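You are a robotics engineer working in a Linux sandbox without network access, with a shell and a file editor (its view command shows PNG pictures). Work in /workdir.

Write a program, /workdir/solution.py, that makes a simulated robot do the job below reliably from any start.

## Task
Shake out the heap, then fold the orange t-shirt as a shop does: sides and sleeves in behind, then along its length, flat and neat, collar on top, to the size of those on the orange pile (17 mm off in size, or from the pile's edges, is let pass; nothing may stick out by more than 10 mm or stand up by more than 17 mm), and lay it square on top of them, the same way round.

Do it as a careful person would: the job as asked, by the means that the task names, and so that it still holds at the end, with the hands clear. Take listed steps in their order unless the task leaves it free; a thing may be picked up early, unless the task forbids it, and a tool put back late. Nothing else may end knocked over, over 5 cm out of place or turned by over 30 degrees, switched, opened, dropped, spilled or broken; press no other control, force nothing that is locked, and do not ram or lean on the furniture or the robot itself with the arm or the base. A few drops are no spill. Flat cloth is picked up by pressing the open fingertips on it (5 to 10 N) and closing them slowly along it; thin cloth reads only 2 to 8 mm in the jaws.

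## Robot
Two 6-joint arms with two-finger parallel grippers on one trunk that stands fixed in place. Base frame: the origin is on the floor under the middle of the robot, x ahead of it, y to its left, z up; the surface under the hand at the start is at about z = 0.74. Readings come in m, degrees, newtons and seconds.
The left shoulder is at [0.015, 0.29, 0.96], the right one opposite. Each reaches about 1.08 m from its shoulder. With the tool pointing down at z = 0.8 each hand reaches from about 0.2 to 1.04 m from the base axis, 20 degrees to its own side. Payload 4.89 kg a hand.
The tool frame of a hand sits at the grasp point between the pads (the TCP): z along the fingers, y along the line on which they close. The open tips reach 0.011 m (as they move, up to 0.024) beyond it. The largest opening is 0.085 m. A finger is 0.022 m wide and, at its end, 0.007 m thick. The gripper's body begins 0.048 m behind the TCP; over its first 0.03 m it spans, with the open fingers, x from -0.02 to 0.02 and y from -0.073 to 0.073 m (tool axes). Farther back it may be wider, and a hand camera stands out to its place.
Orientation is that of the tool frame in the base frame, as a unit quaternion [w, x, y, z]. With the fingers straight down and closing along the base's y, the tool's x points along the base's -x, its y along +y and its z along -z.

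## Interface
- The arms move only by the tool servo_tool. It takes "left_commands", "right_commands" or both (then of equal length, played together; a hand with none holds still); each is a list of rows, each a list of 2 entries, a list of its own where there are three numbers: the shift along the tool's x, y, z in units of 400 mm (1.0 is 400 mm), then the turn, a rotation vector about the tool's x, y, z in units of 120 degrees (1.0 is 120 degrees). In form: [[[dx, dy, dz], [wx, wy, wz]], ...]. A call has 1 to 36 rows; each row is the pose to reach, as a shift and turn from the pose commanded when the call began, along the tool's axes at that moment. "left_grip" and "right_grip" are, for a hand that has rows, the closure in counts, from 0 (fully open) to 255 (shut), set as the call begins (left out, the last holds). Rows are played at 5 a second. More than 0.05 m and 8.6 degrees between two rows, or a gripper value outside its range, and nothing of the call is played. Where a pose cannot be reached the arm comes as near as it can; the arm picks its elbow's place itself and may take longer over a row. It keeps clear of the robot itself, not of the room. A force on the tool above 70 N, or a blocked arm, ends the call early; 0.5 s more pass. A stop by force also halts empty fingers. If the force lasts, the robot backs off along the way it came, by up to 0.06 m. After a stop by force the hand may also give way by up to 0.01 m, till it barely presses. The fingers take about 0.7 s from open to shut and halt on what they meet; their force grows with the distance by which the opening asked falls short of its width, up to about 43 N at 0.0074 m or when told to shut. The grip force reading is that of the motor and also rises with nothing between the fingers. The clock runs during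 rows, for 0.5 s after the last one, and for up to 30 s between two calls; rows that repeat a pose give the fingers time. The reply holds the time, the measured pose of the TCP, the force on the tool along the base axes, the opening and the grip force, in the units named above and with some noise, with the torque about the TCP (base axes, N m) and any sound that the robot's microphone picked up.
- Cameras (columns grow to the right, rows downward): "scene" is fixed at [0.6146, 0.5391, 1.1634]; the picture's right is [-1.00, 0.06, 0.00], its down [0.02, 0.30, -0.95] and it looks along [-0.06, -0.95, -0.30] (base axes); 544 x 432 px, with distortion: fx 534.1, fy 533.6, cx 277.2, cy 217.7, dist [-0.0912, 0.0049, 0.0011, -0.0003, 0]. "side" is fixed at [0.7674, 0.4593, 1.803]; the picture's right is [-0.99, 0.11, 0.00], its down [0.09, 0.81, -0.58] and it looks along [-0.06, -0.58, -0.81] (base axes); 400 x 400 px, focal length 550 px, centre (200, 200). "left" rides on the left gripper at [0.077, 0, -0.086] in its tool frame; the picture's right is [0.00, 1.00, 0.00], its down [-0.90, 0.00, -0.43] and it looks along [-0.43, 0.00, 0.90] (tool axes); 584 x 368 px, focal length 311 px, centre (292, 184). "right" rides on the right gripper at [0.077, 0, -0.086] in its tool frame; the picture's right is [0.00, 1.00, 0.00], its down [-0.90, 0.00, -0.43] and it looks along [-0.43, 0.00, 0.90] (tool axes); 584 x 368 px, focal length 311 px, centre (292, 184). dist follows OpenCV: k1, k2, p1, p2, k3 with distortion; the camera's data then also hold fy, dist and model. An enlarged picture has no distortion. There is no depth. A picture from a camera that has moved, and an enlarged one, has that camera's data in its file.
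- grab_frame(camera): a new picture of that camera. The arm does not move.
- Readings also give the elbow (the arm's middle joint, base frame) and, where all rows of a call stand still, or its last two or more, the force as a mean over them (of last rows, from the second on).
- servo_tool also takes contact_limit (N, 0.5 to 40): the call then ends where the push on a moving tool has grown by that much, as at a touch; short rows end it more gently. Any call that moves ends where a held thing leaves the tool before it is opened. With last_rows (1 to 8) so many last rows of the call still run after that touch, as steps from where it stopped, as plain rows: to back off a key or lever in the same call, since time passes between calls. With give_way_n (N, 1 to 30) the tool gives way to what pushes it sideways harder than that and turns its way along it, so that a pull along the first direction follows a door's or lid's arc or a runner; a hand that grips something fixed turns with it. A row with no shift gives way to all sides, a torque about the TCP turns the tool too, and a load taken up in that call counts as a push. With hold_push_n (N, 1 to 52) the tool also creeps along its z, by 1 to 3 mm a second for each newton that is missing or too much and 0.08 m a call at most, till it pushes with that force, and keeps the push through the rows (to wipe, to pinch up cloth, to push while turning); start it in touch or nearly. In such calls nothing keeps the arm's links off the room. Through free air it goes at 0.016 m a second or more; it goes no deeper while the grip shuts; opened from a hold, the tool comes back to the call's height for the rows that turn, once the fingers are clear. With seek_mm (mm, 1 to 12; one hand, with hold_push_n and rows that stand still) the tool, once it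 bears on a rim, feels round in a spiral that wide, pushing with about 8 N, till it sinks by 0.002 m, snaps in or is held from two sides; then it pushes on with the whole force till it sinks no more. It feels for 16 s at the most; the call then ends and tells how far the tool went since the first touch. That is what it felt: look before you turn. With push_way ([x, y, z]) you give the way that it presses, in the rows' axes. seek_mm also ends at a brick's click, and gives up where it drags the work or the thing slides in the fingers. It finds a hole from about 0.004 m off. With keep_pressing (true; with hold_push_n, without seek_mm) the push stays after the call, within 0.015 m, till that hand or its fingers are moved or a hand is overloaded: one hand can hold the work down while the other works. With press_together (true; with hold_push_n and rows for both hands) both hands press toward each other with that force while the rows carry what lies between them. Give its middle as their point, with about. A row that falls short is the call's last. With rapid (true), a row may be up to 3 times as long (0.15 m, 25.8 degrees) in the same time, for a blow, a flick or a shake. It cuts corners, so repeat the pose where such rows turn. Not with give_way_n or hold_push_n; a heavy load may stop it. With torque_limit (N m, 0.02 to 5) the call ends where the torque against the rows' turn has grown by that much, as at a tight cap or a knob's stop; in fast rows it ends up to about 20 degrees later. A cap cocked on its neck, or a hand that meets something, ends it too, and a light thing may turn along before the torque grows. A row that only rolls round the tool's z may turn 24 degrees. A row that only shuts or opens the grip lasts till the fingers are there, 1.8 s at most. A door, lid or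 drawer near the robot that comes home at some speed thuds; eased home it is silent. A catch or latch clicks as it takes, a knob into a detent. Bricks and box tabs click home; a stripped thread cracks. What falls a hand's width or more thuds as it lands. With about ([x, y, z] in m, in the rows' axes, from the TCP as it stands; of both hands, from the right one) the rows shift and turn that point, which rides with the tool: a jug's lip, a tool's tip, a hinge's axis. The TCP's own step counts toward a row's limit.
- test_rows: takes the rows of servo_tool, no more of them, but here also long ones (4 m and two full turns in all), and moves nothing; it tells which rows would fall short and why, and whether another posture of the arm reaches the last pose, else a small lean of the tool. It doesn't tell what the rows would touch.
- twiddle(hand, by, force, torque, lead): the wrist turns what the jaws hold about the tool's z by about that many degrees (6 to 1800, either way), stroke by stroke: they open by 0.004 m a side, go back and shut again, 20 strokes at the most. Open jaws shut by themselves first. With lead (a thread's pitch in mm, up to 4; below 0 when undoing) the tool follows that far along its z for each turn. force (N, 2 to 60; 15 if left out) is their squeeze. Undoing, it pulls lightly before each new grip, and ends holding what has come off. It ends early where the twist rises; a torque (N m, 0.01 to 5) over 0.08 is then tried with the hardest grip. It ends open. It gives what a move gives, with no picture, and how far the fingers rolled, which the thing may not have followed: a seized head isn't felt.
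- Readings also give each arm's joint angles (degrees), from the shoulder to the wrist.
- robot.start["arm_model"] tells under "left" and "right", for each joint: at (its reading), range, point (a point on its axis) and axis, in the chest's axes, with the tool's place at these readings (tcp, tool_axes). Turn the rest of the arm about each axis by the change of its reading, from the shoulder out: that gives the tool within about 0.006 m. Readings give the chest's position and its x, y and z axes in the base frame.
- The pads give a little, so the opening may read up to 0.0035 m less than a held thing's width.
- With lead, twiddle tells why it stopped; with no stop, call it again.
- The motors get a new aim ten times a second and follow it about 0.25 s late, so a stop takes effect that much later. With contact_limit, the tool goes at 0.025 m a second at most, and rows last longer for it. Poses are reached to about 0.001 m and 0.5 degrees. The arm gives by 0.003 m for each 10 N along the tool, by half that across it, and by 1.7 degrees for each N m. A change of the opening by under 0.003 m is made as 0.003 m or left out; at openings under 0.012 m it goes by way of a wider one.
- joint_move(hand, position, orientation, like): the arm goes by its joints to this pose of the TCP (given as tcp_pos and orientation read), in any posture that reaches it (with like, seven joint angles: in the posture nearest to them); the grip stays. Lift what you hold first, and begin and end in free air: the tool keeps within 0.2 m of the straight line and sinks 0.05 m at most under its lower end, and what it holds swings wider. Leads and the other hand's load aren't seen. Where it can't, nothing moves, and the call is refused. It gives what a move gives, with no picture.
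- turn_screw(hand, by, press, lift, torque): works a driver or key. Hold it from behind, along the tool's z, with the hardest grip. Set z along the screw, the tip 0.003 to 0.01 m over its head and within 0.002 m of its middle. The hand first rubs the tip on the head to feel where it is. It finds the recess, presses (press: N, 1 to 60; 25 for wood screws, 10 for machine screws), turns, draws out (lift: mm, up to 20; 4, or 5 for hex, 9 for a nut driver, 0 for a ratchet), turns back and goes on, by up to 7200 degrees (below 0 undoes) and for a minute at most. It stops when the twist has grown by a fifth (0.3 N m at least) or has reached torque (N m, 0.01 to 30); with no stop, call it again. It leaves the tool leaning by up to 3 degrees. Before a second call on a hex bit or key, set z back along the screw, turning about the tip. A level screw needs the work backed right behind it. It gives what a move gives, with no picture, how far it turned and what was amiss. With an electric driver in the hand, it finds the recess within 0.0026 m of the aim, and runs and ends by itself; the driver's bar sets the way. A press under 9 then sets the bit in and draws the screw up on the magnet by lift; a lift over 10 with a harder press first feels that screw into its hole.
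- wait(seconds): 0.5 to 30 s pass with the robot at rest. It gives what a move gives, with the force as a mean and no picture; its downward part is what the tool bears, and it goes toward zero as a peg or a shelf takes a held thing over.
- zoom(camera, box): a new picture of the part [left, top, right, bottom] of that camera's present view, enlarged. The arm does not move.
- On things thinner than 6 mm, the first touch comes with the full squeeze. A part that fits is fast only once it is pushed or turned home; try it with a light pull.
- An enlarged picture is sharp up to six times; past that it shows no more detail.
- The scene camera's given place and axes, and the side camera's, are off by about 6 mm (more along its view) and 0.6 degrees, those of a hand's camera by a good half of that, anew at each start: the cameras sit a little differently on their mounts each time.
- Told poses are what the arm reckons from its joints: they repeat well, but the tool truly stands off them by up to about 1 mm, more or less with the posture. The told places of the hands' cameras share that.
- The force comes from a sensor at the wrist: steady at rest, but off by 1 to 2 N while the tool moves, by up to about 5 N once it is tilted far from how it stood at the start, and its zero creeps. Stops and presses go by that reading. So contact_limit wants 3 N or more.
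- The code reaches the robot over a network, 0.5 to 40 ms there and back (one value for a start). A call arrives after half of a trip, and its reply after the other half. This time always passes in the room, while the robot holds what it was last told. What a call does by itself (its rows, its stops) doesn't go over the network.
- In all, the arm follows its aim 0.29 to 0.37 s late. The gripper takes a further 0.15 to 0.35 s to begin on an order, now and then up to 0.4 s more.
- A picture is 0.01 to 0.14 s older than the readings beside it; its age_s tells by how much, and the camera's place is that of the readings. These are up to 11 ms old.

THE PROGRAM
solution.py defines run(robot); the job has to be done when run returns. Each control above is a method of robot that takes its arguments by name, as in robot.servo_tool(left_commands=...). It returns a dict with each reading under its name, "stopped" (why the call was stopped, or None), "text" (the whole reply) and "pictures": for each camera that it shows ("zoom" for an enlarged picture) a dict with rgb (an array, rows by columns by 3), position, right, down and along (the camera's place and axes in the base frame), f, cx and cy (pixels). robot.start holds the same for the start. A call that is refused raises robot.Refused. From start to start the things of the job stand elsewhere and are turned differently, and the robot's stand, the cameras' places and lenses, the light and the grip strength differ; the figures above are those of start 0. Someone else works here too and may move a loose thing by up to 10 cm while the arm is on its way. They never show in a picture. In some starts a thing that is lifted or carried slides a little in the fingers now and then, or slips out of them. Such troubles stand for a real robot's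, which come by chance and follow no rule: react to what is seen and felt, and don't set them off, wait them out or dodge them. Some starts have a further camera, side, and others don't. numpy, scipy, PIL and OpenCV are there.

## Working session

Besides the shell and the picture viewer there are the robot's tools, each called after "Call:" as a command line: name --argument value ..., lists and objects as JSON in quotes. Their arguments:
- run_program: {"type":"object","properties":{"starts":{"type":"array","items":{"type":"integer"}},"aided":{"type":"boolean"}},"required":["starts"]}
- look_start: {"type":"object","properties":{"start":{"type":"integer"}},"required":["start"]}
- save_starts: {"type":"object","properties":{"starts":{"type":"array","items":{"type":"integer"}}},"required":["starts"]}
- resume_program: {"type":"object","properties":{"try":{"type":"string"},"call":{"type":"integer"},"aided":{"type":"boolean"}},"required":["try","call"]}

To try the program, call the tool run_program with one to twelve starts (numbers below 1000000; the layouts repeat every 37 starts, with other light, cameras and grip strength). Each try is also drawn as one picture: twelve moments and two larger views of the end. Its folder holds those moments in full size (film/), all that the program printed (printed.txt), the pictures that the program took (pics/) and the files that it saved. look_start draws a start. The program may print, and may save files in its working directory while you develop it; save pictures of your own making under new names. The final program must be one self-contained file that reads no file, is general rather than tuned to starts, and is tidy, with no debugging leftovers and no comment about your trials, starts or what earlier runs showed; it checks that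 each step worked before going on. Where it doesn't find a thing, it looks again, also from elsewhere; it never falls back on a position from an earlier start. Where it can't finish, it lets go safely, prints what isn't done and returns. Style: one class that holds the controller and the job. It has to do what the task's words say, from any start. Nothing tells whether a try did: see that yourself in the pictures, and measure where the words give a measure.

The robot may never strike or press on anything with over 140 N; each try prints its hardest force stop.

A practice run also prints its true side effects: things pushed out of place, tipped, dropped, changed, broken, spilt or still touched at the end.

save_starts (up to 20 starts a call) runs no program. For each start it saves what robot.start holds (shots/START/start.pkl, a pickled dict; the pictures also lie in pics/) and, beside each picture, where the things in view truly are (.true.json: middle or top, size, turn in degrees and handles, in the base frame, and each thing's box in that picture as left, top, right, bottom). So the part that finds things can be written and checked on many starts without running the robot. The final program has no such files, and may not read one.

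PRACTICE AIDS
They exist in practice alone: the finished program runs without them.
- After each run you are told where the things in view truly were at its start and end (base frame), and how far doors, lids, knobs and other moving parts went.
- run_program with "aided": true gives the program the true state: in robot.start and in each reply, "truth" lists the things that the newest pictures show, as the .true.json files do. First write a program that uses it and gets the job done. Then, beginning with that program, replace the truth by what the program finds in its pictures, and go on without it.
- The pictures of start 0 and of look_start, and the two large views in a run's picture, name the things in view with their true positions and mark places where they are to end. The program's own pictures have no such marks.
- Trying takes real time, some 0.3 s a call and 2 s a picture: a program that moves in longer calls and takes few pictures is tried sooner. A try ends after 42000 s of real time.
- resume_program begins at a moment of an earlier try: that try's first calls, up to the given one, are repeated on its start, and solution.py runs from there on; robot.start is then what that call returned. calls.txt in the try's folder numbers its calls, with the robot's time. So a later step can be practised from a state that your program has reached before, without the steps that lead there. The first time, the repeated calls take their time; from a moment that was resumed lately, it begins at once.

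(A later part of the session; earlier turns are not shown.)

```bash
cd /workdir; sed -n 1,520p src/main.py
```

```text
"""Shake out an orange t-shirt, fold it as a shop does and lay it on the orange pile.

A hand's pose is [x, y, height, yaw, lean x, lean y]: the place of the shut fingertips with their
height over the table, the turn about the vertical (at 0 the jaws close along y) and the way in
which the hand's body leans, in degrees. A track is a list of such poses. An outline is a
counter-clockwise ring of points in the base frame's x and y, 2 mm apart.
"""
import itertools

import cv2
import numpy as np
from scipy.ndimage import gaussian_filter, gaussian_filter1d, maximum_filter1d, median_filter
from scipy.optimize import minimize
from scipy.spatial.distance import cdist
from scipy.spatial.transform import Rotation

HANDS = ('left', 'right')
TABLE = 0.74
FINGERTIP = 0.023                               # shut fingertips beyond the TCP
CAMERA = np.array([0.077, 0.0, -0.086])         # hand camera in the tool frame
FULL_OPENING = 0.085
SHOULDER = {'left': np.array([0.06, 0.42, 0.96]), 'right': np.array([0.06, -0.42, 0.96])}
UPPER_ARM, FOREARM = 0.425, 0.392
SPACING = 0.002                                 # between the points of an outline
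SHIRT_WIDTH, SHIRT_LENGTH = 0.32, 0.44          # body of the shirt, lying flat
WORK_X = 0.59                                   # how far ahead the shirt is folded
OFF_SIZE, STICK_OUT, STAND_UP = 0.017, 0.010, 0.017
SPREAD = 0.018                                  # by how much a bundle widens when it is hung and laid
PATIENCE = 1200                                 # seconds after which no new attempt is begun


class ShirtFolder:
    """The controller of both arms and the job that they do."""

    def __init__(self, robot):
        self.robot = robot
        self.state = robot.start
        self.yaw = dict.fromkeys(HANDS, 0.0)
        self.camera_turn = dict.fromkeys(HANDS)
        self.wall = -0.55
        self.pile = None
        self.work = None
        self.shirt_place = None
        self.shaken = False
        self.last_held = []

    # ------------------------------------------------------------------ plane geometry

    @staticmethod
    def unit(vector):
        return vector / np.linalg.norm(vector)

    @staticmethod
    def across(vector):
        """The vector turned a quarter turn to the left."""
        return np.array([-vector[1], vector[0]])

    @staticmethod
    def heading(degrees):
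        return np.array([np.cos(np.radians(degrees)), np.sin(np.radians(degrees))])

    @staticmethod
    def angle(vector, start=(1.0, 0.0)):
        """Degrees from start to vector, counter-clockwise."""
        return np.degrees(np.arctan2(start[0] * vector[1] - start[1] * vector[0], np.dot(start, vector)))

    @staticmethod
    def line_through(points):
        """A point and the direction of the line that fits the points, outliers aside."""
        fit = cv2.fitLine((points * 1000).astype(np.float32), cv2.DIST_HUBER, 2, 0.01, 0.01).ravel()
        return fit[2:].astype(float) / 1000, fit[:2].astype(float)

    @staticmethod
    def crossing(first, second):
        along = np.linalg.solve(np.stack([first[1], -second[1]], 1), second[0] - first[0])
        return first[0] + along[0] * first[1]

    @staticmethod
    def middle(outline):
        moments = cv2.moments(outline.astype(np.float32))
        return np.array([moments['m10'], moments['m01']]) / moments['m00']

    @staticmethod
    def depths(thing, points):
        """How far inside a thing's outline the points of a grid lie."""
        ring = thing['outline'].astype(np.float32)
        return np.array([[cv2.pointPolygonTest(ring, tuple(point), True) for point in row] for row in points])

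    def rim(self, outline, through, way):
        """The outline's farthest point along way on the line through the given point."""
        aside = np.abs((outline - through) @ self.across(way))
        near = outline[aside <= aside.min() + 1.5 * SPACING]
        return through + way * ((near - through) @ way).max()

    # ------------------------------------------------------------------ model of the arms

    def pose(self, place, height, closing=None, lean=(0.0, 0.0)):
        """A pose whose jaws close along the given direction."""
        yaw = 0.0 if closing is None else self.angle(closing, (0.0, 1.0))
        return np.array([*place, height, yaw, *lean])

    @staticmethod
    def frame(pose):
        """The TCP's place and the tool's axes at a pose."""
        turn = (Rotation.from_rotvec([-pose[5], pose[4], 0.0], degrees=True)
                * Rotation.from_euler('z', pose[3], degrees=True))
        axes = turn.as_matrix() * [-1.0, 1.0, -1.0]
        return np.array([pose[0], pose[1], TABLE + 0.002 + pose[2]]) - FINGERTIP * axes[:, 2], axes

    def measured_frame(self, hand):
        axes = Rotation.from_quat(np.roll(self.state[hand + '_orientation'], -1)).as_matrix()
        return np.array(self.state[hand + '_tcp_pos'], float), axes

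    def measured_pose(self, hand):
        tcp, axes = self.measured_frame(hand)
        tip, body = tcp + FINGERTIP * axes[:, 2], -axes[:, 2]
        lean = body[:2] / np.sinc(np.arccos(min(1.0, body[2])) / np.pi)
        upright = Rotation.from_rotvec([lean[1], -lean[0], 0.0]).apply(axes[:, 1])
        yaw = self.yaw[hand] + self.angle(upright[:2], self.heading(self.yaw[hand] + 90))
        return np.array([tip[0], tip[1], tip[2] - TABLE - 0.002, yaw, *np.degrees(lean)])

    def arm(self, hand, pose):
        """The room that is left at a pose, in m, and balls that cover the arm."""
        tcp, axes = self.frame(pose)
        side, shoulder, fingers = (1 if hand == 'right' else -1), SHOULDER[hand], axes[:, 2]
        wrist = tcp - 0.242 * fingers
        way = (wrist - shoulder)[:2]
        pan = self.angle(way) - side * np.degrees(np.arcsin(min(1.0, 0.134 / np.linalg.norm(way))))
        ahead = np.append(self.heading(pan), 0.0)
        inward = side * np.array([-ahead[1], ahead[0], 0.0])
        link = self.unit(side * np.cross(fingers, inward))
        joint = wrist - 0.1 * link - 0.127 * inward
        out, up = (joint - shoulder) @ ahead, joint[2] - shoulder[2]
        span = np.hypot(out, up)
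        bend = (UPPER_ARM ** 2 + span ** 2 - FOREARM ** 2) / (2 * UPPER_ARM * span)
        lift = np.arctan2(up, out) + np.arccos(np.clip(bend, -1, 1))
        elbow = shoulder + UPPER_ARM * (np.cos(lift) * ahead + [0.0, 0.0, np.sin(lift)])
        camera, knuckles = tcp + axes @ CAMERA, tcp - 0.06 * fingers
        starts, ends, radii = map(np.array, zip(
            (shoulder + 0.138 * inward, elbow + 0.138 * inward, 0.055),
            (elbow + 0.15 * inward, elbow, 0.06),
            (elbow, joint, 0.042),
            (joint - 0.02 * inward, joint + 0.127 * inward, 0.045),
            (joint + 0.127 * inward - 0.02 * link, wrist, 0.045),
            (wrist - 0.02 * fingers, tcp - 0.11 * fingers, 0.045),
            (camera, camera - 0.01 * fingers, 0.028),
            (knuckles - 0.04 * axes[:, 1], knuckles + 0.04 * axes[:, 1], 0.025),
            (knuckles, tcp + 0.01 * fingers, 0.02)))
        balls = (starts[:, None] + np.linspace(0, 1, 10)[:, None] * (ends - starts)[:, None]).reshape(-1, 3)
        radii = np.repeat(radii, 10)
        roll = np.degrees(np.arctan2(np.cross(axes[:, 0], link) @ fingers, -link @ axes[:, 0]))
        roll += 360 * np.round((pan - pose[3] - roll) / 360)
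        room = {'reach': UPPER_ARM + FOREARM - span, 'roll': (180 - abs(roll)) / 500,
                'wall': (balls[:, 1] - radii).min() - self.wall,
                'table': (balls[:-10, 2] - radii[:-10]).min() - TABLE}
        return room, balls, radii

    def margins(self, poses):
        """The room that the arms have at their poses: to each other, then to each of their limits."""
        (left, left_balls, left_radii), (right, right_balls, right_radii) = (
            self.arm(hand, poses[hand]) for hand in HANDS)
        gaps = cdist(left_balls, right_balls) - left_radii[:, None] - right_radii
        return np.array([gaps.min(), *left.values(), *right.values()])

    def room(self, poses):
        """The least room that the arms have, with a limit that is kept counting for more."""
        gap, *limits = self.margins(poses)
        return min(gap, min(limits) + 0.03 if min(limits) > 0 else min(limits))

    def eased(self, poses, pinching=False):
        """The poses of both hands, leaned as little as it takes to give both arms room."""
        def leaned(change):
            result = {}
            for hand, lean in zip(HANDS, change.reshape(2, 2)):
                way = self.heading(poses[hand][3])
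                result[hand] = poses[hand] + [0, 0, 0, 0, *(way * (way @ lean) if pinching else lean)]
            return result

        def cost(change):
            margins = self.margins(leaned(change))
            return change @ change / 10 + sum(weight * np.sum(np.minimum(margins - wanted, 0) ** 2)
                                              for wanted, weight in ((0.02, 6e5), (0.008, 3e7)))

        if self.margins(poses).min() > 0.015:
            return poses
        return leaned(minimize(cost, np.zeros(4), method='SLSQP', bounds=[(-45, 45)] * 4,
                               options={'maxiter': 25, 'ftol': 0.05}).x)

    def leaned(self, hand, pose, only=None):
        """The pose, leaned as far as it takes to be in reach and off the wall (along only, if given)."""
        pose = np.array(pose, float)
        for _ in range(45):
            room = self.arm(hand, pose)[0]
            if room['reach'] < 0.012:
                way = self.unit(SHOULDER[hand][:2] - pose[:2])
            elif room['wall'] < 0.03:
                way = np.array([0.0, 1.0])
            else:
                break
            lean = pose[4:] + 2 * (way if only is None else only * np.sign(way @ only))
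            if np.linalg.norm(lean) > (62 if only is None else 32):
                break
            pose[4:] = lean
        return pose

    def raised(self, poses, by):
        """The poses of one or both hands, raised and leaned as it then takes to give the arms room."""
        poses = {hand: self.leaned(hand, pose + [0, 0, by, 0, 0, 0]) for hand, pose in poses.items()}
        return self.eased(poses) if len(poses) == 2 else poses

    def plan(self, first, second):
        """Share two tracks, each begun with a pinch, between the hands. Gives the way and its room."""
        def rated(way):
            shares = np.linspace(0, 1, 4 if len(way) < 9 else 2)[:-1]
            room = min(map(self.room, [{hand: a[hand] + (b[hand] - a[hand]) * share for hand in HANDS}
                                       for a, b in zip(way, way[1:]) for share in shares] + way[-1:]))
            effort = sum(max(abs(poses[hand][3]) for poses in way) + 4 * np.linalg.norm(way[0][hand][4:])
                         for hand in HANDS)
            return min(room, 0.04) - 3e-5 * effort, way, room

        options = []
        for tracks in ((first, second), (second, first)):
            choices = []
            for hand, track in zip(HANDS, tracks):
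                pinch = self.leaned(hand, track[0], self.heading(track[0][3]))
                track = np.array([pinch] + [self.leaned(hand, pose) for pose in track[1:]])
                turned = [track + [0, 0, 0, turn, 0, 0] for turn in (-360, -180, 0, 180, 360)]
                choices.append([track for track in turned if np.abs(track[:, 3]).max() < 200])
            options += [rated([dict(zip(HANDS, poses)) for poses in zip(*pair)])
                        for pair in itertools.product(*choices)]
        options.sort(key=lambda option: -option[0])
        best = options[0]
        for _, way, _ in options[:3]:
            if best[2] < 0.012:
                eased = [self.eased(poses, pinching=poses is way[0]) for poses in way]
                best = max(best, rated(eased), key=lambda option: option[0])
        return best[1:]

    # ------------------------------------------------------------------ moving

    def steps(self, waypoints, speed=0.046, start=None):
        """Poses of the moving hands, one for each row, from where they are through the waypoints."""
        here = start or self.here([hand for hand in HANDS if any(hand in way for way in waypoints)])
        rows = []
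        for waypoint in waypoints:
            change = {hand: waypoint.get(hand, pose) - pose for hand, pose in here.items()}
            count = int(max(1, *(np.ceil(max(np.linalg.norm(by[:3]) / speed,
                                             (abs(by[3]) + np.linalg.norm(by[4:])) / 8))
                                 for by in change.values())))
            rows += [{hand: here[hand] + change[hand] * (row + 1) / count for hand in here}
                     for row in range(count)]
            here = rows[-1]
        return rows

    def play(self, rows, opening=None, **options):
        """Play rows of poses. False if the robot stopped on the way."""
        for first in range(0, len(rows), 36):
            part, order = rows[first:first + 36], dict(options)
            for hand in part[0]:
                tcp, axes = self.measured_frame(hand)
                order[hand + '_commands'] = [
                    [(axes.T @ (place - tcp) / 0.4).tolist(),
                     (Rotation.from_matrix(axes.T @ turn).as_rotvec(degrees=True) / 120).tolist()]
                    for place, turn in (self.frame(row[hand]) for row in part)]
                if opening is not None:
                    order[hand + '_grip'] = round(255 * (1 - opening / FULL_OPENING))
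                self.yaw[hand] = (self.measured_pose(hand)[3] + part[-1][hand][3]) / 2
            self.state = self.robot.servo_tool(**order)
            for hand in part[0]:
                self.yaw[hand] = self.measured_pose(hand)[3]
            if self.state['stopped']:
                return False
        return True

    def move(self, *waypoints, speed=0.046, rest=0, **options):
        rows = self.steps(waypoints, speed)
        return self.play(rows + rows[-1:] * rest, **options)

    def here(self, hands=HANDS, up=0.0):
        return {hand: self.measured_pose(hand) + [0, 0, up, 0, 0, 0] for hand in hands}

    def aside(self, hand):
        """A pose at which the hand is out of the other's way."""
        return self.leaned(hand, self.pose((0.47, 0.38 if hand == 'left' else -0.33), 0.3))

    def travel(self, goal, opening=None):
        """Bring empty hands to the goal by the simplest way that keeps the arms apart."""
        for _ in range(3):
            here = self.here()
            goal = {**here, **goal}
            aside = {hand: self.aside(hand) for hand in HANDS}
            routes = [[goal]] + [[{hand: goal[hand]}, goal] for hand in HANDS]
            for leave in [{hand: aside[hand]} for hand in HANDS] + [aside]:
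                routes += [[leave, goal]] + [[leave, {hand: goal[hand]}, goal] for hand in HANDS]
            routes += [[{hand: aside[hand]}, aside, {last: goal[last]}, goal] for hand in HANDS for last in HANDS]
            enough = min(0.035, self.room(here) - 0.003, self.room(goal) - 0.003)
            best = (-np.inf, None)
            for route in routes:
                rows = [{hand: self.leaned(hand, pose) for hand, pose in row.items()}
                        for row in self.steps(route, 0.04)]
                best = max(best, (min(map(self.room, rows)), rows[:-1]), key=lambda option: option[0])
                if best[0] >= enough:
                    break
            if self.move(*best[1], goal, speed=0.047, rest=1, opening=opening):
                return
            self.move(self.here(up=0.04))
        raise RuntimeError('the arms cannot get to where they are needed')

    def holding(self, hands=HANDS):
        return [hand for hand in hands if 0.0007 < self.state[hand + '_opening'] < 0.02]

    def pinch(self, poses, opening, shirt, hover=0.11):
        """Press the open fingertips on the cloth and shut them. False unless every hand holds."""
        def over(by):
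            return {hand: pose + [0, 0, by, 0, 0, 0] for hand, pose in poses.items()}

        self.travel(self.raised(poses, hover), opening)
        if not all(self.still_there(hand, pose[:2], shirt) for hand, pose in poses.items()):
            return False
        unstopped = self.move(over(0.05))
        free = {hand: self.state[hand + '_ft_force'][2] for hand in poses}
        unstopped = unstopped and self.move(over(0.014)) and self.move(poses, rest=2, hold_push_n=7)
        for _ in range(4):
            if unstopped and any(self.state[hand + '_ft_force'][2] - free[hand] < 3 for hand in poses):
                unstopped = self.play([self.here(poses)] * 4, hold_push_n=7)
        if unstopped:
            self.play([self.here(poses)] * 2, opening=0.0, hold_push_n=7)
            if len(self.holding(poses)) == len(poses):
                return True
        self.let_go(poses)
        return False

    def carry(self, *waypoints, **options):
        """Move the held cloth. False if a hand lost it or did not get there."""
        goal = waypoints[-1]
        return (self.move(*waypoints, **options) and len(self.holding(goal)) == len(goal)
                and all(np.linalg.norm((pose - goal[hand])[:3]) < 0.02 for hand, pose in self.here(goal).items()))

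    def let_go(self, hands=HANDS):
        """Open the fingers a little, draw them out of the cloth along themselves and rise."""
        here = self.here(hands)
        out = {hand: pose - [*(0.03 * self.frame(pose)[1][:, 2]), 0, 0, 0] for hand, pose in here.items()}
        self.play([here], opening=0.026)
        self.play(self.steps([out], 0.011) + self.steps([self.raised(out, 0.08)], start=out), opening=0.05)

    # ------------------------------------------------------------------ seeing

    def picture(self, hand, box=None):
        """A picture of a hand's camera, with the camera's axes corrected."""
        if box is None:
            picture = self.robot.grab_frame(camera=hand)['pictures'][hand]
        else:
            picture = self.robot.zoom(camera=hand, box=box)['pictures']['zoom']
        axes = np.array([picture['right'], picture['down'], picture['along']], float)
        if self.camera_turn[hand] is not None:
            tool = self.measured_frame(hand)[1]
            axes = Rotation.from_rotvec(tool @ self.camera_turn[hand]).apply(axes)
        return {'rgb': picture['rgb'], 'place': np.array(picture['position'], float), 'axes': axes,
                'f': picture['f'], 'centre': np.array([picture['cx'], picture['cy']])}

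    @staticmethod
    def pixels(picture, points, height):
        points = np.concatenate([points, np.full(points.shape[:-1] + (1,), TABLE + height)], -1)
        rays = (points - picture['place']) @ picture['axes'].T
        return picture['centre'] + picture['f'] * rays[..., :2] / rays[..., 2:]

    @staticmethod
    def places(picture, pixels, height):
        rays = np.c_[(pixels - picture['centre']) / picture['f'], np.ones(len(pixels))] @ picture['axes']
        return picture['place'][:2] + rays[:, :2] * (TABLE + height - picture['place'][2]) / rays[:, 2:]

    @staticmethod
    def grid(centre, half, step):
        ticks = np.arange(-half, half + step / 2, step)
        return np.stack(np.meshgrid(centre[0] + ticks, centre[1] + ticks, indexing='ij'), -1)

    def sample(self, picture, layer, points, height):
        """The values of a layer of the picture at a grid of points; nan outside the picture."""
        pixels = (self.pixels(picture, points, height) - 0.5).astype(np.float32)
        return cv2.remap(layer.astype(np.float32), pixels, None, cv2.INTER_LINEAR, borderValue=np.nan)

    @staticmethod
    def orange(picture):
        """How orange each pixel is, against the grey of the room: over 0 on the cloth."""
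        rgb = cv2.GaussianBlur(picture['rgb'].astype(np.float32), (0, 0), 0.7)
        pale = ((rgb[..., 0] - rgb[..., 2]) < 0.16 * rgb.sum(2)) & (rgb.sum(2) > 120)
        grey = np.median(rgb[pale], axis=0) if pale.sum() > 500 else np.ones(3)
        red, green, blue = np.moveaxis(rgb * grey.mean() / grey, 2, 0)
        total = red + green + blue + 20
        return np.minimum((red - blue) / total - 0.24, (red - 1.25 * green) / total)

    @staticmethod
    def brightness(picture):
        return np.log(picture['rgb'].sum(2, dtype=np.float32) + 10)

    def things(self, picture, height):
        """The orange things in a picture, each with its outline and the points of its white print."""
        tint, bright = (cv2.resize(layer, None, fx=2, fy=2)
                        for layer in (self.orange(picture), self.brightness(picture)))
        cloth = (tint > 0).astype(np.uint8)
        reach = int(0.07 * picture['f'] / (picture['place'][2] - TABLE)) | 1
        gaps = cv2.morphologyEx(cloth, cv2.MORPH_CLOSE, np.ones((reach, reach))) > cloth
        beside = cv2.dilate(cloth, np.ones((reach, reach))) > (cloth | gaps)
        if beside.any():
            pale = gaps & ((tint > -0.14) | (bright > np.percentile(bright[beside], 90) + 0.2))
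            pale = cv2.morphologyEx(pale.astype(np.uint8), cv2.MORPH_OPEN, np.ones((reach // 8 + 4,) * 2))
            cloth |= cv2.dilate(pale, np.ones((5, 5))) & gaps
        found = []
        for ring in cv2.findContours(cloth, cv2.RETR_EXTERNAL, cv2.CHAIN_APPROX_NONE)[0]:
            outline = self.places(picture, (ring[:, 0] + 0.5) / 2, height)
            area = cv2.contourArea(outline.astype(np.float32), True)
            if abs(area) < 0.006:
                continue
            filled = cv2.drawContours(np.zeros_like(cloth), [ring], 0, 1, -1) > 0
            white = filled & (tint < 0) & (bright > np.median(bright[filled & (tint > 0)]) + 0.1)
            thickest = cv2.minMaxLoc(cv2.distanceTransform(white.astype(np.uint8), cv2.DIST_L2, 3))[3]
            outline = self.evenly(outline if area > 0 else outline[::-1])
            found.append({'outline': outline, 'area': abs(area), 'middle': self.middle(outline), 'height': height,
                          'print': self.places(picture, (np.argwhere(white)[::4, ::-1] + 0.5) / 2, height),
                          'print area': abs(area) * white.sum() / filled.sum(),
                          'emblem': self.places(picture, np.array([thickest]) / 2, height)[0]})
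        return found

    @staticmethod
    def evenly(ring):
        ring = np.vstack([ring, ring[:1]])
        way = np.r_[0, np.cumsum(np.linalg.norm(np.diff(ring, axis=0), axis=1))]
        for _ in range(2):
            ticks = np.arange(0, way[-1], SPACING / 4)
            ring = np.stack([np.interp(ticks, way, column) for column in ring.T], 1)
            ring = gaussian_filter1d(ring, 2, axis=0, mode='wrap')
            way = np.r_[0, np.cumsum(np.linalg.norm(np.diff(ring, axis=0), axis=1))]
        return ring[::4]

    def seen_whole(self, picture, thing):
        """Whether a thing keeps clear of the picture's borders and of the open fingers."""
        column, row = np.abs(self.pixels(picture, thing['outline'], thing['height']) - [292, 0]).T
        return not np.any((column > 289) | (row < 3) | (row > 365) | ((row > 222) & (column > 103)))

    def viewpoint(self, hand, place, height, yaw=0.0, lean=12.0):
        """The pose that puts the hand's camera over a place, looking nearly straight down."""
        pose = np.array([0.0, 0.0, 0.0, yaw, *(lean * self.heading(yaw))])
        for _ in range(2):
            tcp, axes = self.frame(pose)
            pose[:3] += np.array([*place, TABLE + height]) - tcp - axes @ CAMERA
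            pose = self.leaned(hand, pose)
        return pose

    def view(self, hand, place, height, **posture):
        other = HANDS[hand == 'left']
        self.travel({hand: self.viewpoint(hand, place, height, **posture), other: self.aside(other)},
                    FULL_OPENING)
        return self.picture(hand)

    def close_up(self, hand, picture, points, height):
        """An enlarged picture of the part of the present view that holds the points."""
        pixels = self.pixels(picture, points, height)
        size = picture['rgb'].shape[1::-1]
        box = np.r_[np.clip(pixels.min(0) - 10, 0, np.subtract(size, 40)), np.clip(pixels.max(0) + 10, 40, size)]
        return self.picture(hand, [int(value) for value in box])

    def look(self, hand, place, height, level, wanted):
        """A sharp view of the wanted thing nearest to a place, from over it. None if there is none."""
        for last in (False, False, True):
            picture = self.view(hand, place - [0.17 * (height - level), 0], height)
            found = [thing for thing in self.things(picture, level) if wanted(thing)]
            if not found:
                return None
            thing = min(found, key=lambda thing: np.linalg.norm(thing['middle'] - place))
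            centre = (thing['outline'].min(0) + thing['outline'].max(0)) / 2
            if last or (self.seen_whole(picture, thing) and np.linalg.norm(centre - place) < 0.06):
                picture = self.close_up(hand, picture, thing['outline'], level)
                return min(self.things(picture, level) or [thing],
                           key=lambda sharp: np.linalg.norm(sharp['middle'] - thing['middle']))
            if not self.seen_whole(picture, thing):
                height = min(height + 0.05, 0.63)
            place = centre

    def calibrate(self, hand, place, height, level):
        """Find the camera's error from how the scene shifts when the camera is turned on the spot."""
        points, step, views = self.grid(place, 0.09, 0.001), 0.001, []
        for yaw in (100.0, 0.0):
            picture = self.view(hand, place, height, yaw=yaw, lean=16.0)
            picture = self.close_up(hand, picture, points.reshape(-1, 2), level)
            patch = self.sample(picture, self.brightness(picture), points, level)
            patch = np.nan_to_num(patch, nan=np.nanmean(patch))
            views.append((gaussian_filter(patch, 1.2) - gaussian_filter(patch, 6), self.measured_frame(hand)[1]))
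        match = cv2.matchTemplate(views[0][0], views[1][0][25:-25, 25:-25], cv2.TM_CCOEFF_NORMED)
        shift = (np.array(np.unravel_index(match.argmax(), match.shape)) - 25) * step
        self.camera_turn[hand] = np.zeros(3)
        if match.max() > 0.4 and np.abs(shift).max() < 0.023:
            effect = (height - level) * np.array([[0, -1, 0], [1, 0, 0]]) @ (views[0][1] - views[1][1])
            level_axes = views[1][1][:2].T
            self.camera_turn[hand] = level_axes @ np.linalg.solve(effect @ level_axes, -shift)

    def heights(self, hand, place, level, half):
        """Points round a place and the height of the surface at each, from three views."""
        points, pictures = self.grid(place, half, 0.0015), []
        for offset in ((-0.09, 0.0), (-0.05, 0.09), (0.0, 0.0)):
            picture = self.view(hand, place + offset, level + 0.36, lean=16.0)
            pictures.append(self.close_up(hand, picture, points.reshape(-1, 2), level))
        levels = np.arange(max(-0.004, level - 0.05), level + 0.05, 0.001)
        layers, scores = [self.brightness(picture) for picture in pictures], []
        for height in levels:
            details = []
            for picture, layer in zip(pictures, layers):
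                patch = np.nan_to_num(self.sample(picture, layer, points, height), nan=layer.mean())
                detail = gaussian_filter(patch, 0.5) - gaussian_filter(patch, 2)
                details.append(detail / np.sqrt(gaussian_filter(detail ** 2, 2) + 1e-5))
            scores.append(gaussian_filter(sum(a * b for a, b in itertools.combinations(details, 2)), 2.5))
        return points, median_filter(levels[np.argmax(scores, 0)], 7)

    def still_there(self, hand, place, thing):
        """Whether the cloth round a place under the hand lies as it did when it was looked at."""
        picture, points = self.picture(hand), self.grid(place, 0.024, 0.004)
        seen = self.sample(picture, self.orange(picture), points, thing['height']) > 0
        depth = self.depths(thing, points)
        if len(thing['print']):
            seen |= (cdist(points.reshape(-1, 2), thing['print']).min(1) < 0.008).reshape(seen.shape) & (depth > 0)
        return np.mean(((depth > 0.008) & ~seen) | ((depth < -0.012) & seen)) < 0.2
```

```bash
cd /workdir; sed -n 520,800p src/main.py
```

```text
        return np.mean(((depth > 0.008) & ~seen) | ((depth < -0.012) & seen)) < 0.2

    def find_wall(self, picture, limit):
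        """The y of the side wall: the faint straight line at its foot, to the right of the limit."""
        xs, ys = np.arange(0.36, 0.68, 0.004), np.arange(limit - 0.36, limit + 0.04, 0.002)
        points = np.stack(np.meshgrid(xs, ys, indexing='ij'), -1)
        patch = self.sample(picture, self.brightness(picture), points, 0.0)
        patch[self.sample(picture, self.orange(picture), points, 0.0) > -0.1] = np.nan
        groove = gaussian_filter1d(patch, 6, axis=1, truncate=2) - gaussian_filter1d(patch, 1.5, axis=1)
        depth = np.percentile(np.nan_to_num(groove), 35, axis=0) * (ys < limit)
        return ys[depth.argmax()] + 0.008 if depth.max() > 0.006 else limit - 0.01

    # ------------------------------------------------------------------ reading outlines

    def box(self, thing, toward):
        """The thing's rectangle, squared to its long sides, with its way nearest to toward."""
        outline = thing['outline']
        centre, _, turn = cv2.minAreaRect(outline.astype(np.float32))
        way = max((self.heading(turn + 90 * quarter) for quarter in range(4)), key=lambda way: way @ toward)
        along, aside = (outline - centre) @ way, (outline - centre) @ self.across(way)
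        inner = np.abs(along) < along.max() - 0.035
        sides = [self.line_through(outline[inner & (aside * side > 0)]) for side in (1, -1)]
        way = self.unit(sum(direction * np.sign(direction @ way) for _, direction in sides))
        axes = np.array([way, self.across(way)])
        low, high = (outline @ axes.T).min(0), (outline @ axes.T).max(0)
        jut = max(((outline[inner] - point) @ self.across(direction) * side * np.sign(direction @ way)).max()
                  for side, (point, direction) in zip((1, -1), sides))
        return {**thing, 'centre': (low + high) / 2 @ axes, 'way': way, 'length': high[0] - low[0],
                'width': high[1] - low[1], 'body width': (sides[0][0] - sides[1][0]) @ axes[1], 'jut': jut}

    @staticmethod
    def looks_folded(thing):
        size = sorted(cv2.minAreaRect(thing['outline'].astype(np.float32))[1])
        return 0.14 < size[0] and size[1] < 0.3 and thing['area'] > 0.83 * size[0] * size[1]

    def is_shirt(self, thing):
        """Whether a thing is, or holds, the loose shirt and is not just the pile."""
        return not (self.looks_folded(thing) and thing['area'] < 1.35 * self.pile['area']
                    and np.linalg.norm(thing['middle'] - self.pile['middle']) < 0.15)

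    def own(self, box, points):
        """Points in a box's own axes: from its centre along its way and to the left."""
        return (points - box['centre']) @ np.array([box['way'], self.across(box['way'])]).T

    def off_pile(self, points):
        """How far points lie outside the pile's rectangle."""
        return (np.abs(self.own(self.pile, points)) - [self.pile['length'] / 2, self.pile['width'] / 2]).max(-1)

    def corners(self, outline):
        """The outline's corners, each with the direction into the cloth and its sharpness in degrees."""
        back, ahead = np.roll(outline, 8, 0) - outline, np.roll(outline, -8, 0) - outline
        turn = np.array([self.angle(leaving, -coming) for coming, leaving in zip(back, ahead)])
        peaks = np.flatnonzero((turn == maximum_filter1d(turn, 17, mode='wrap')) & (turn > 30))
        return [(outline[i], self.unit(self.unit(back[i]) + self.unit(ahead[i])), turn[i]) for i in peaks]

    def find_hem(self, outline):
        """The hem with the sides that rise square from it, and the way up the shirt; or None."""
        count, side = len(outline), 85
        first, span = np.meshgrid(np.arange(count), np.arange(135, 200, 2), indexing='ij')
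        start, end = outline[first], outline[(first + span) % count]
        width = np.linalg.norm(end - start, axis=2) + 1e-9
        rise = (end - start)[..., ::-1] * [-1, 1] / width[..., None] * side * SPACING
        misfit = (np.linalg.norm(outline[(first - side) % count] - start - rise, axis=2)
                  + np.linalg.norm(outline[(first + span + side) % count] - end - rise, axis=2)
                  + np.abs(width - SHIRT_WIDTH) + 0.5 * (span * SPACING - width))
        best = np.unravel_index(misfit.argmin(), misfit.shape)
        if misfit[best] > 0.12:
            return None
        first, last = first[best], first[best] + span[best]
        hem, *sides = (self.line_through(outline[np.arange(*stretch) % count]) for stretch in (
            (first + 10, last - 10), (first - side, first - 12), (last + 12, last + side)))
        ends = [self.crossing(hem, side) for side in sides]
        up = self.across(self.unit(ends[1] - ends[0]))
        return {'ends': ends, 'middle': (ends[0] + ends[1]) / 2, 'up': up, 'misfit': misfit[best]}

    def neck(self, outline, hem):
        """The place between the collar's two points."""
        aside, rise = (outline - hem['middle']) @ self.across(hem['up']), (outline - hem['middle']) @ hem['up']
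        middle = np.mean([np.percentile(aside[np.abs(rise - 0.2) < 0.02], share) for share in (20, 80)])
        return np.mean([outline[np.argmax(rise * ((aside - middle) * side > 0.025))] for side in (1, -1)], 0)

    # ------------------------------------------------------------------ finding the things

    def survey(self):
        """Find the pile, the wall beside it and the loose shirt."""
        for place in ((0.46, -0.3), (0.6, -0.3), (0.36, -0.33), (0.5, -0.1), (0.5, 0.1)):
            picture = self.view('right', np.array(place), 0.61, lean=16.0)
            for thing in self.things(picture, 0.02):
                if self.looks_folded(thing) and thing['print area'] > 1e-3 and self.pile is None:
                    self.pile = thing
                    self.wall = self.find_wall(picture, thing['outline'][:, 1].min())
                elif thing['area'] < 0.2 and not self.seen_near(thing, self.pile and self.pile['middle']):
                    self.shirt_place = thing['middle']
            if self.pile and self.seen_near(self.pile, self.shirt_place):
                self.shirt_place = None
            if self.pile and self.shirt_place is not None:
                break
        else:
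            raise RuntimeError('the pile or the loose shirt is not to be seen')
        self.calibrate('right', self.pile['middle'], 0.42, 0.03)
        self.pile['top'] = float(np.median(self.heights('right', self.pile['middle'], 0.045, 0.05)[1]))
        self.measure_pile()

    def measure_pile(self):
        """Find where the pile's top shirt lies and which way its collar points."""
        top = self.pile['top']
        for height in (top + 0.36, 0.6):
            pile = self.look('right', self.pile['middle'], height, top - 0.008,
                             lambda thing: self.looks_folded(thing) or not self.seen_near(thing, self.shirt_place))
            if pile and self.looks_folded(pile):
                break
        else:
            raise RuntimeError('the pile is not to be seen')
        _, size, turn = cv2.minAreaRect(pile['outline'].astype(np.float32))
        box = self.box(pile, self.heading(turn + 90 * (size[1] > size[0])))
        collar = box['way'] * np.sign((box['centre'] - pile['print'].mean(0)) @ box['way'])
        self.pile = {**self.box(pile, collar), 'top': top}
        self.work = np.array([WORK_X, np.clip(pile['outline'][:, 1].max() + 0.28, 0.04, 0.25)])

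    @staticmethod
    def seen_near(thing, place):
        return place is not None and np.linalg.norm(thing['middle'] - place) < 0.1

    def look_at_shirt(self, height=0.58, level=0.004):
        """Look at the loose shirt where it was left, or else wherever it has got to, be that the pile."""
        for place in (self.shirt_place, self.work, np.array([0.68, -0.2]), self.pile['middle']):
            hand = 'left' if place[1] > -0.02 else 'right'
            shirt = self.look(hand, place, height, level, self.is_shirt)
            if shirt and self.camera_turn[hand] is None:
                self.calibrate(hand, shirt['middle'], 0.5, level)
                shirt = self.look(hand, place, height, level, self.is_shirt)
            if shirt:
                self.shirt_place = (shirt['outline'].min(0) + shirt['outline'].max(0)) / 2
                return shirt
            height = 0.58
        return self.look_at_stack()

    def look_at_stack(self):
        """The pile with what lies on it, seen as one thing."""
        stack = self.look('right', self.pile['middle'], self.pile['top'] + 0.38, self.pile['top'] + 0.018,
                          lambda thing: True)
        if stack is None:
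            raise RuntimeError('the pile is not to be seen')
        return self.box(stack, self.pile['way'])

    # ------------------------------------------------------------------ opening the shirt

    def abreast(self, pinches, stations, half=None):
        """Two tracks from the pinches through stations of (middle, height, way that the pair faces)."""
        gap = pinches[0][:2] - pinches[1][:2]
        facing = -self.across(self.unit(gap))
        tracks = [[pinch] for pinch in pinches]
        for track, side in zip(tracks, (1, -1)):
            for middle, height, way, *spread in stations:
                place = middle + side * self.across(way) * (spread[0] if spread else np.linalg.norm(gap) / 2)
                track.append(np.array([*place, height, track[0][3] + self.angle(way, facing), *track[0][4:]]))
        return tracks

    def shake(self):
        """Jerk the hanging shirt down and up twice."""
        rows = [self.here(up=by) for by in (-0.07, -0.07, 0.0, 0.0, -0.07, -0.07, 0.0, 0.0, 0.0)]
        return self.play(rows, rapid=True) and len(self.holding()) == 2

    def put_down(self):
        """After a mishap, trail whatever is still held over the free place and let go of it."""
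        if self.holding():
            here = self.here()
            way = [{hand: self.leaned(hand, [*(self.work + [along, side]), height, here[hand][3], 0, 0])
                    for hand, side in zip(HANDS, (0.15, -0.15))} for along, height in ((0.14, 0.36), (-0.17, 0.015))]
            for waypoint in [self.raised(here, 0.08)] + way:
                self.move(waypoint) or self.move(waypoint)
            self.shirt_place = self.work
        self.let_go()

    def fetch(self, shirt, choice):
        """Lift the shirt away from the pile by a free end or its highest part, and trail it down."""
        ends = sorted((corner for corner in self.corners(shirt['outline']) if self.off_pile(corner[0]) > 0.04),
                      key=lambda corner: -self.off_pile(corner[0]))
        if ends and choice % 3 < 2:
            corner, inward, _ = ends[choice % len(ends)]
            pinch = self.end_pinch('left' if corner[1] > 0 else 'right', corner, inward)
        else:
            points, surface = self.heights('right', shirt['middle'], self.pile['top'] + 0.01, 0.12)
            inner = self.depths(shirt, points) > 0.025
            points, surface = points[inner], median_filter(surface, 15)[inner]
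            place = points[surface.argmax()]
            if self.off_pile(place) < 0 and surface.max() < self.pile['top'] + 0.012:
                raise RuntimeError('the loose shirt is not to be seen')
            pinch = self.pose(place, surface.max() - 0.01)
        hand, other = HANDS if pinch[1] > 0 else HANDS[::-1]
        pinch[3] = (pinch[3] + 90) % 180 - 90
        self.travel({other: self.aside(other)})
        if self.pinch({hand: self.leaned(hand, pinch, self.heading(pinch[3]))}, 0.045, shirt):
            stations = ((shirt['middle'], 0.5), (self.work + [0.15, 0], 0.5), (self.work + [0.15, 0], 0.3),
                        (self.work - [0.15, 0], 0.02))
            self.carry(*({hand: self.leaned(hand, [*place, height, pinch[3], 0, 0])} for place, height in stations))
            self.shirt_place = self.work
            self.let_go([hand])

    @staticmethod
    def shows_front(shirt):
        return shirt['print area'] > 3.5e-3 and shirt['area'] > 0.07

    def shake_out(self, shirt, choice):
        """Take the shirt by two far corners, stretch and shake it, and trail it down toward the robot."""
        def promise(pair):
            (first, _, first_turn), (second, _, second_turn) = pair
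            score = min(np.linalg.norm(first - second), 0.5) + 2e-4 * (min(first_turn, 85) + min(second_turn, 85))
            if self.shows_front(shirt):         # the emblem lies between the cuffs, which are the best pair
                return score - 3 * max(0.0, np.linalg.norm((first + second) / 2 - shirt['emblem']) - 0.06)
            just_held = all(any(np.linalg.norm(corner - place) < 0.06 for place in self.last_held)
                            for corner in (first, second))
            return score - 0.3 * just_held

        ahead = np.array([1.0, 0.0])
        pairs = sorted(itertools.combinations(self.corners(shirt['outline']), 2), key=promise, reverse=True)
        for pair in pairs[choice:choice + 4]:
            pair = sorted(pair, key=lambda corner: -corner[0][1])
            pinches = [self.end_pinch(hand, corner, inward) for hand, (corner, inward, _) in zip(HANDS, pair)]
            middle, gap = (pinches[0][:2] + pinches[1][:2]) / 2, pinches[0][:2] - pinches[1][:2]
            start, wide = max(np.linalg.norm(gap) / 2, 0.12), max(np.linalg.norm(gap) / 2, 0.215)
            way, room = self.plan(*self.abreast(pinches, [
                (middle + 0.15 * (self.work - middle), 0.15, -self.across(self.unit(gap)), start),
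                (self.work + 0.12 * ahead, 0.42, ahead, start), (self.work + 0.12 * ahead, 0.42, ahead, wide),
                (self.work + 0.2 * ahead, 0.35, ahead, wide), (self.work - 0.19 * ahead, 0.015, ahead, wide)]))
            if room > 0.005:
                break
        else:
            self.fetch(shirt, choice)
            return False
        if not self.pinch(way[0], 0.045, shirt, hover=0.15):
            return False
        if self.carry(*way[1:3]):
            self.move(way[3], contact_limit=5)
            slack = {hand: (pose - way[3][hand]) * [0, 1, 0, 0, 0, 0] for hand, pose in self.here().items()}
            if (len(self.holding()) == 2 and self.shake()
                    and self.carry(*({hand: poses[hand] + slack[hand] for hand in HANDS} for poses in way[4:]))):
                self.shaken, self.shirt_place = True, self.work - 0.03 * ahead
                self.last_held = [pose[:2] for pose in self.here().values()]
                self.let_go()
                return True
        self.put_down()
        return False

    def end_pinch(self, hand, corner, inward):
        """A pinch of a corner, across it unless the hand has to lean too far for that."""
        options = []
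        for turn in (0, 30, -30, 60, -60, 90):
            pose = self.pose(corner + 0.019 * inward, 0.003, self.heading(self.angle(inward) + turn))
            leaned = self.leaned(hand, pose, self.heading(pose[3]))
            room = self.arm(hand, leaned)[0]
            options.append((min(room['reach'], room['wall'] - 0.018) < 0.01,
                            np.linalg.norm(leaned[4:]) + 0.25 * abs(turn), turn, pose))
        return min(options)[-1]

    @staticmethod
    def face_up(shirt, hem):
        """Whether the shirt's body shows its front: the print's letters lie below its emblem."""
        if shirt['print area'] < 2e-4:
            return False
        lowest = np.percentile((shirt['print'] - hem['middle']) @ hem['up'], 2)
        return 0.12 < lowest < min(0.26, (shirt['emblem'] - hem['middle']) @ hem['up'] - 0.05)

    def hang_by_hem(self, shirt, hem):
        """Lift the shirt by its hem's ends and trail it down on its front, if it can be collar nearest."""
        up, along = hem['up'], self.unit(hem['ends'][1] - hem['ends'][0])
        front = up if self.face_up(shirt, hem) else -up
        pinches = [self.pose(self.rim(shirt['outline'], end + 0.017 * up, -inward) + 0.012 * inward, 0.003, inward)
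                   for end, inward in zip(hem['ends'], (along, -along))]
        pinches.sort(key=lambda pinch: -pinch[:2] @ self.across(front))
        for turn in (0, 90, -90):
            way = self.heading(turn)
            if abs(self.angle(way, front)) > 125:
                continue
            poses, room = self.plan(*self.abreast(pinches, [
                (hem['middle'] + 0.05 * up, 0.14, front), (self.work - 0.14 * way, 0.47, way),
                (self.work - 0.25 * way, 0.465, way), (self.work + 0.2 * way, 0.012, way)]))
            if room > 0.005:
                break
        else:
            return False
```

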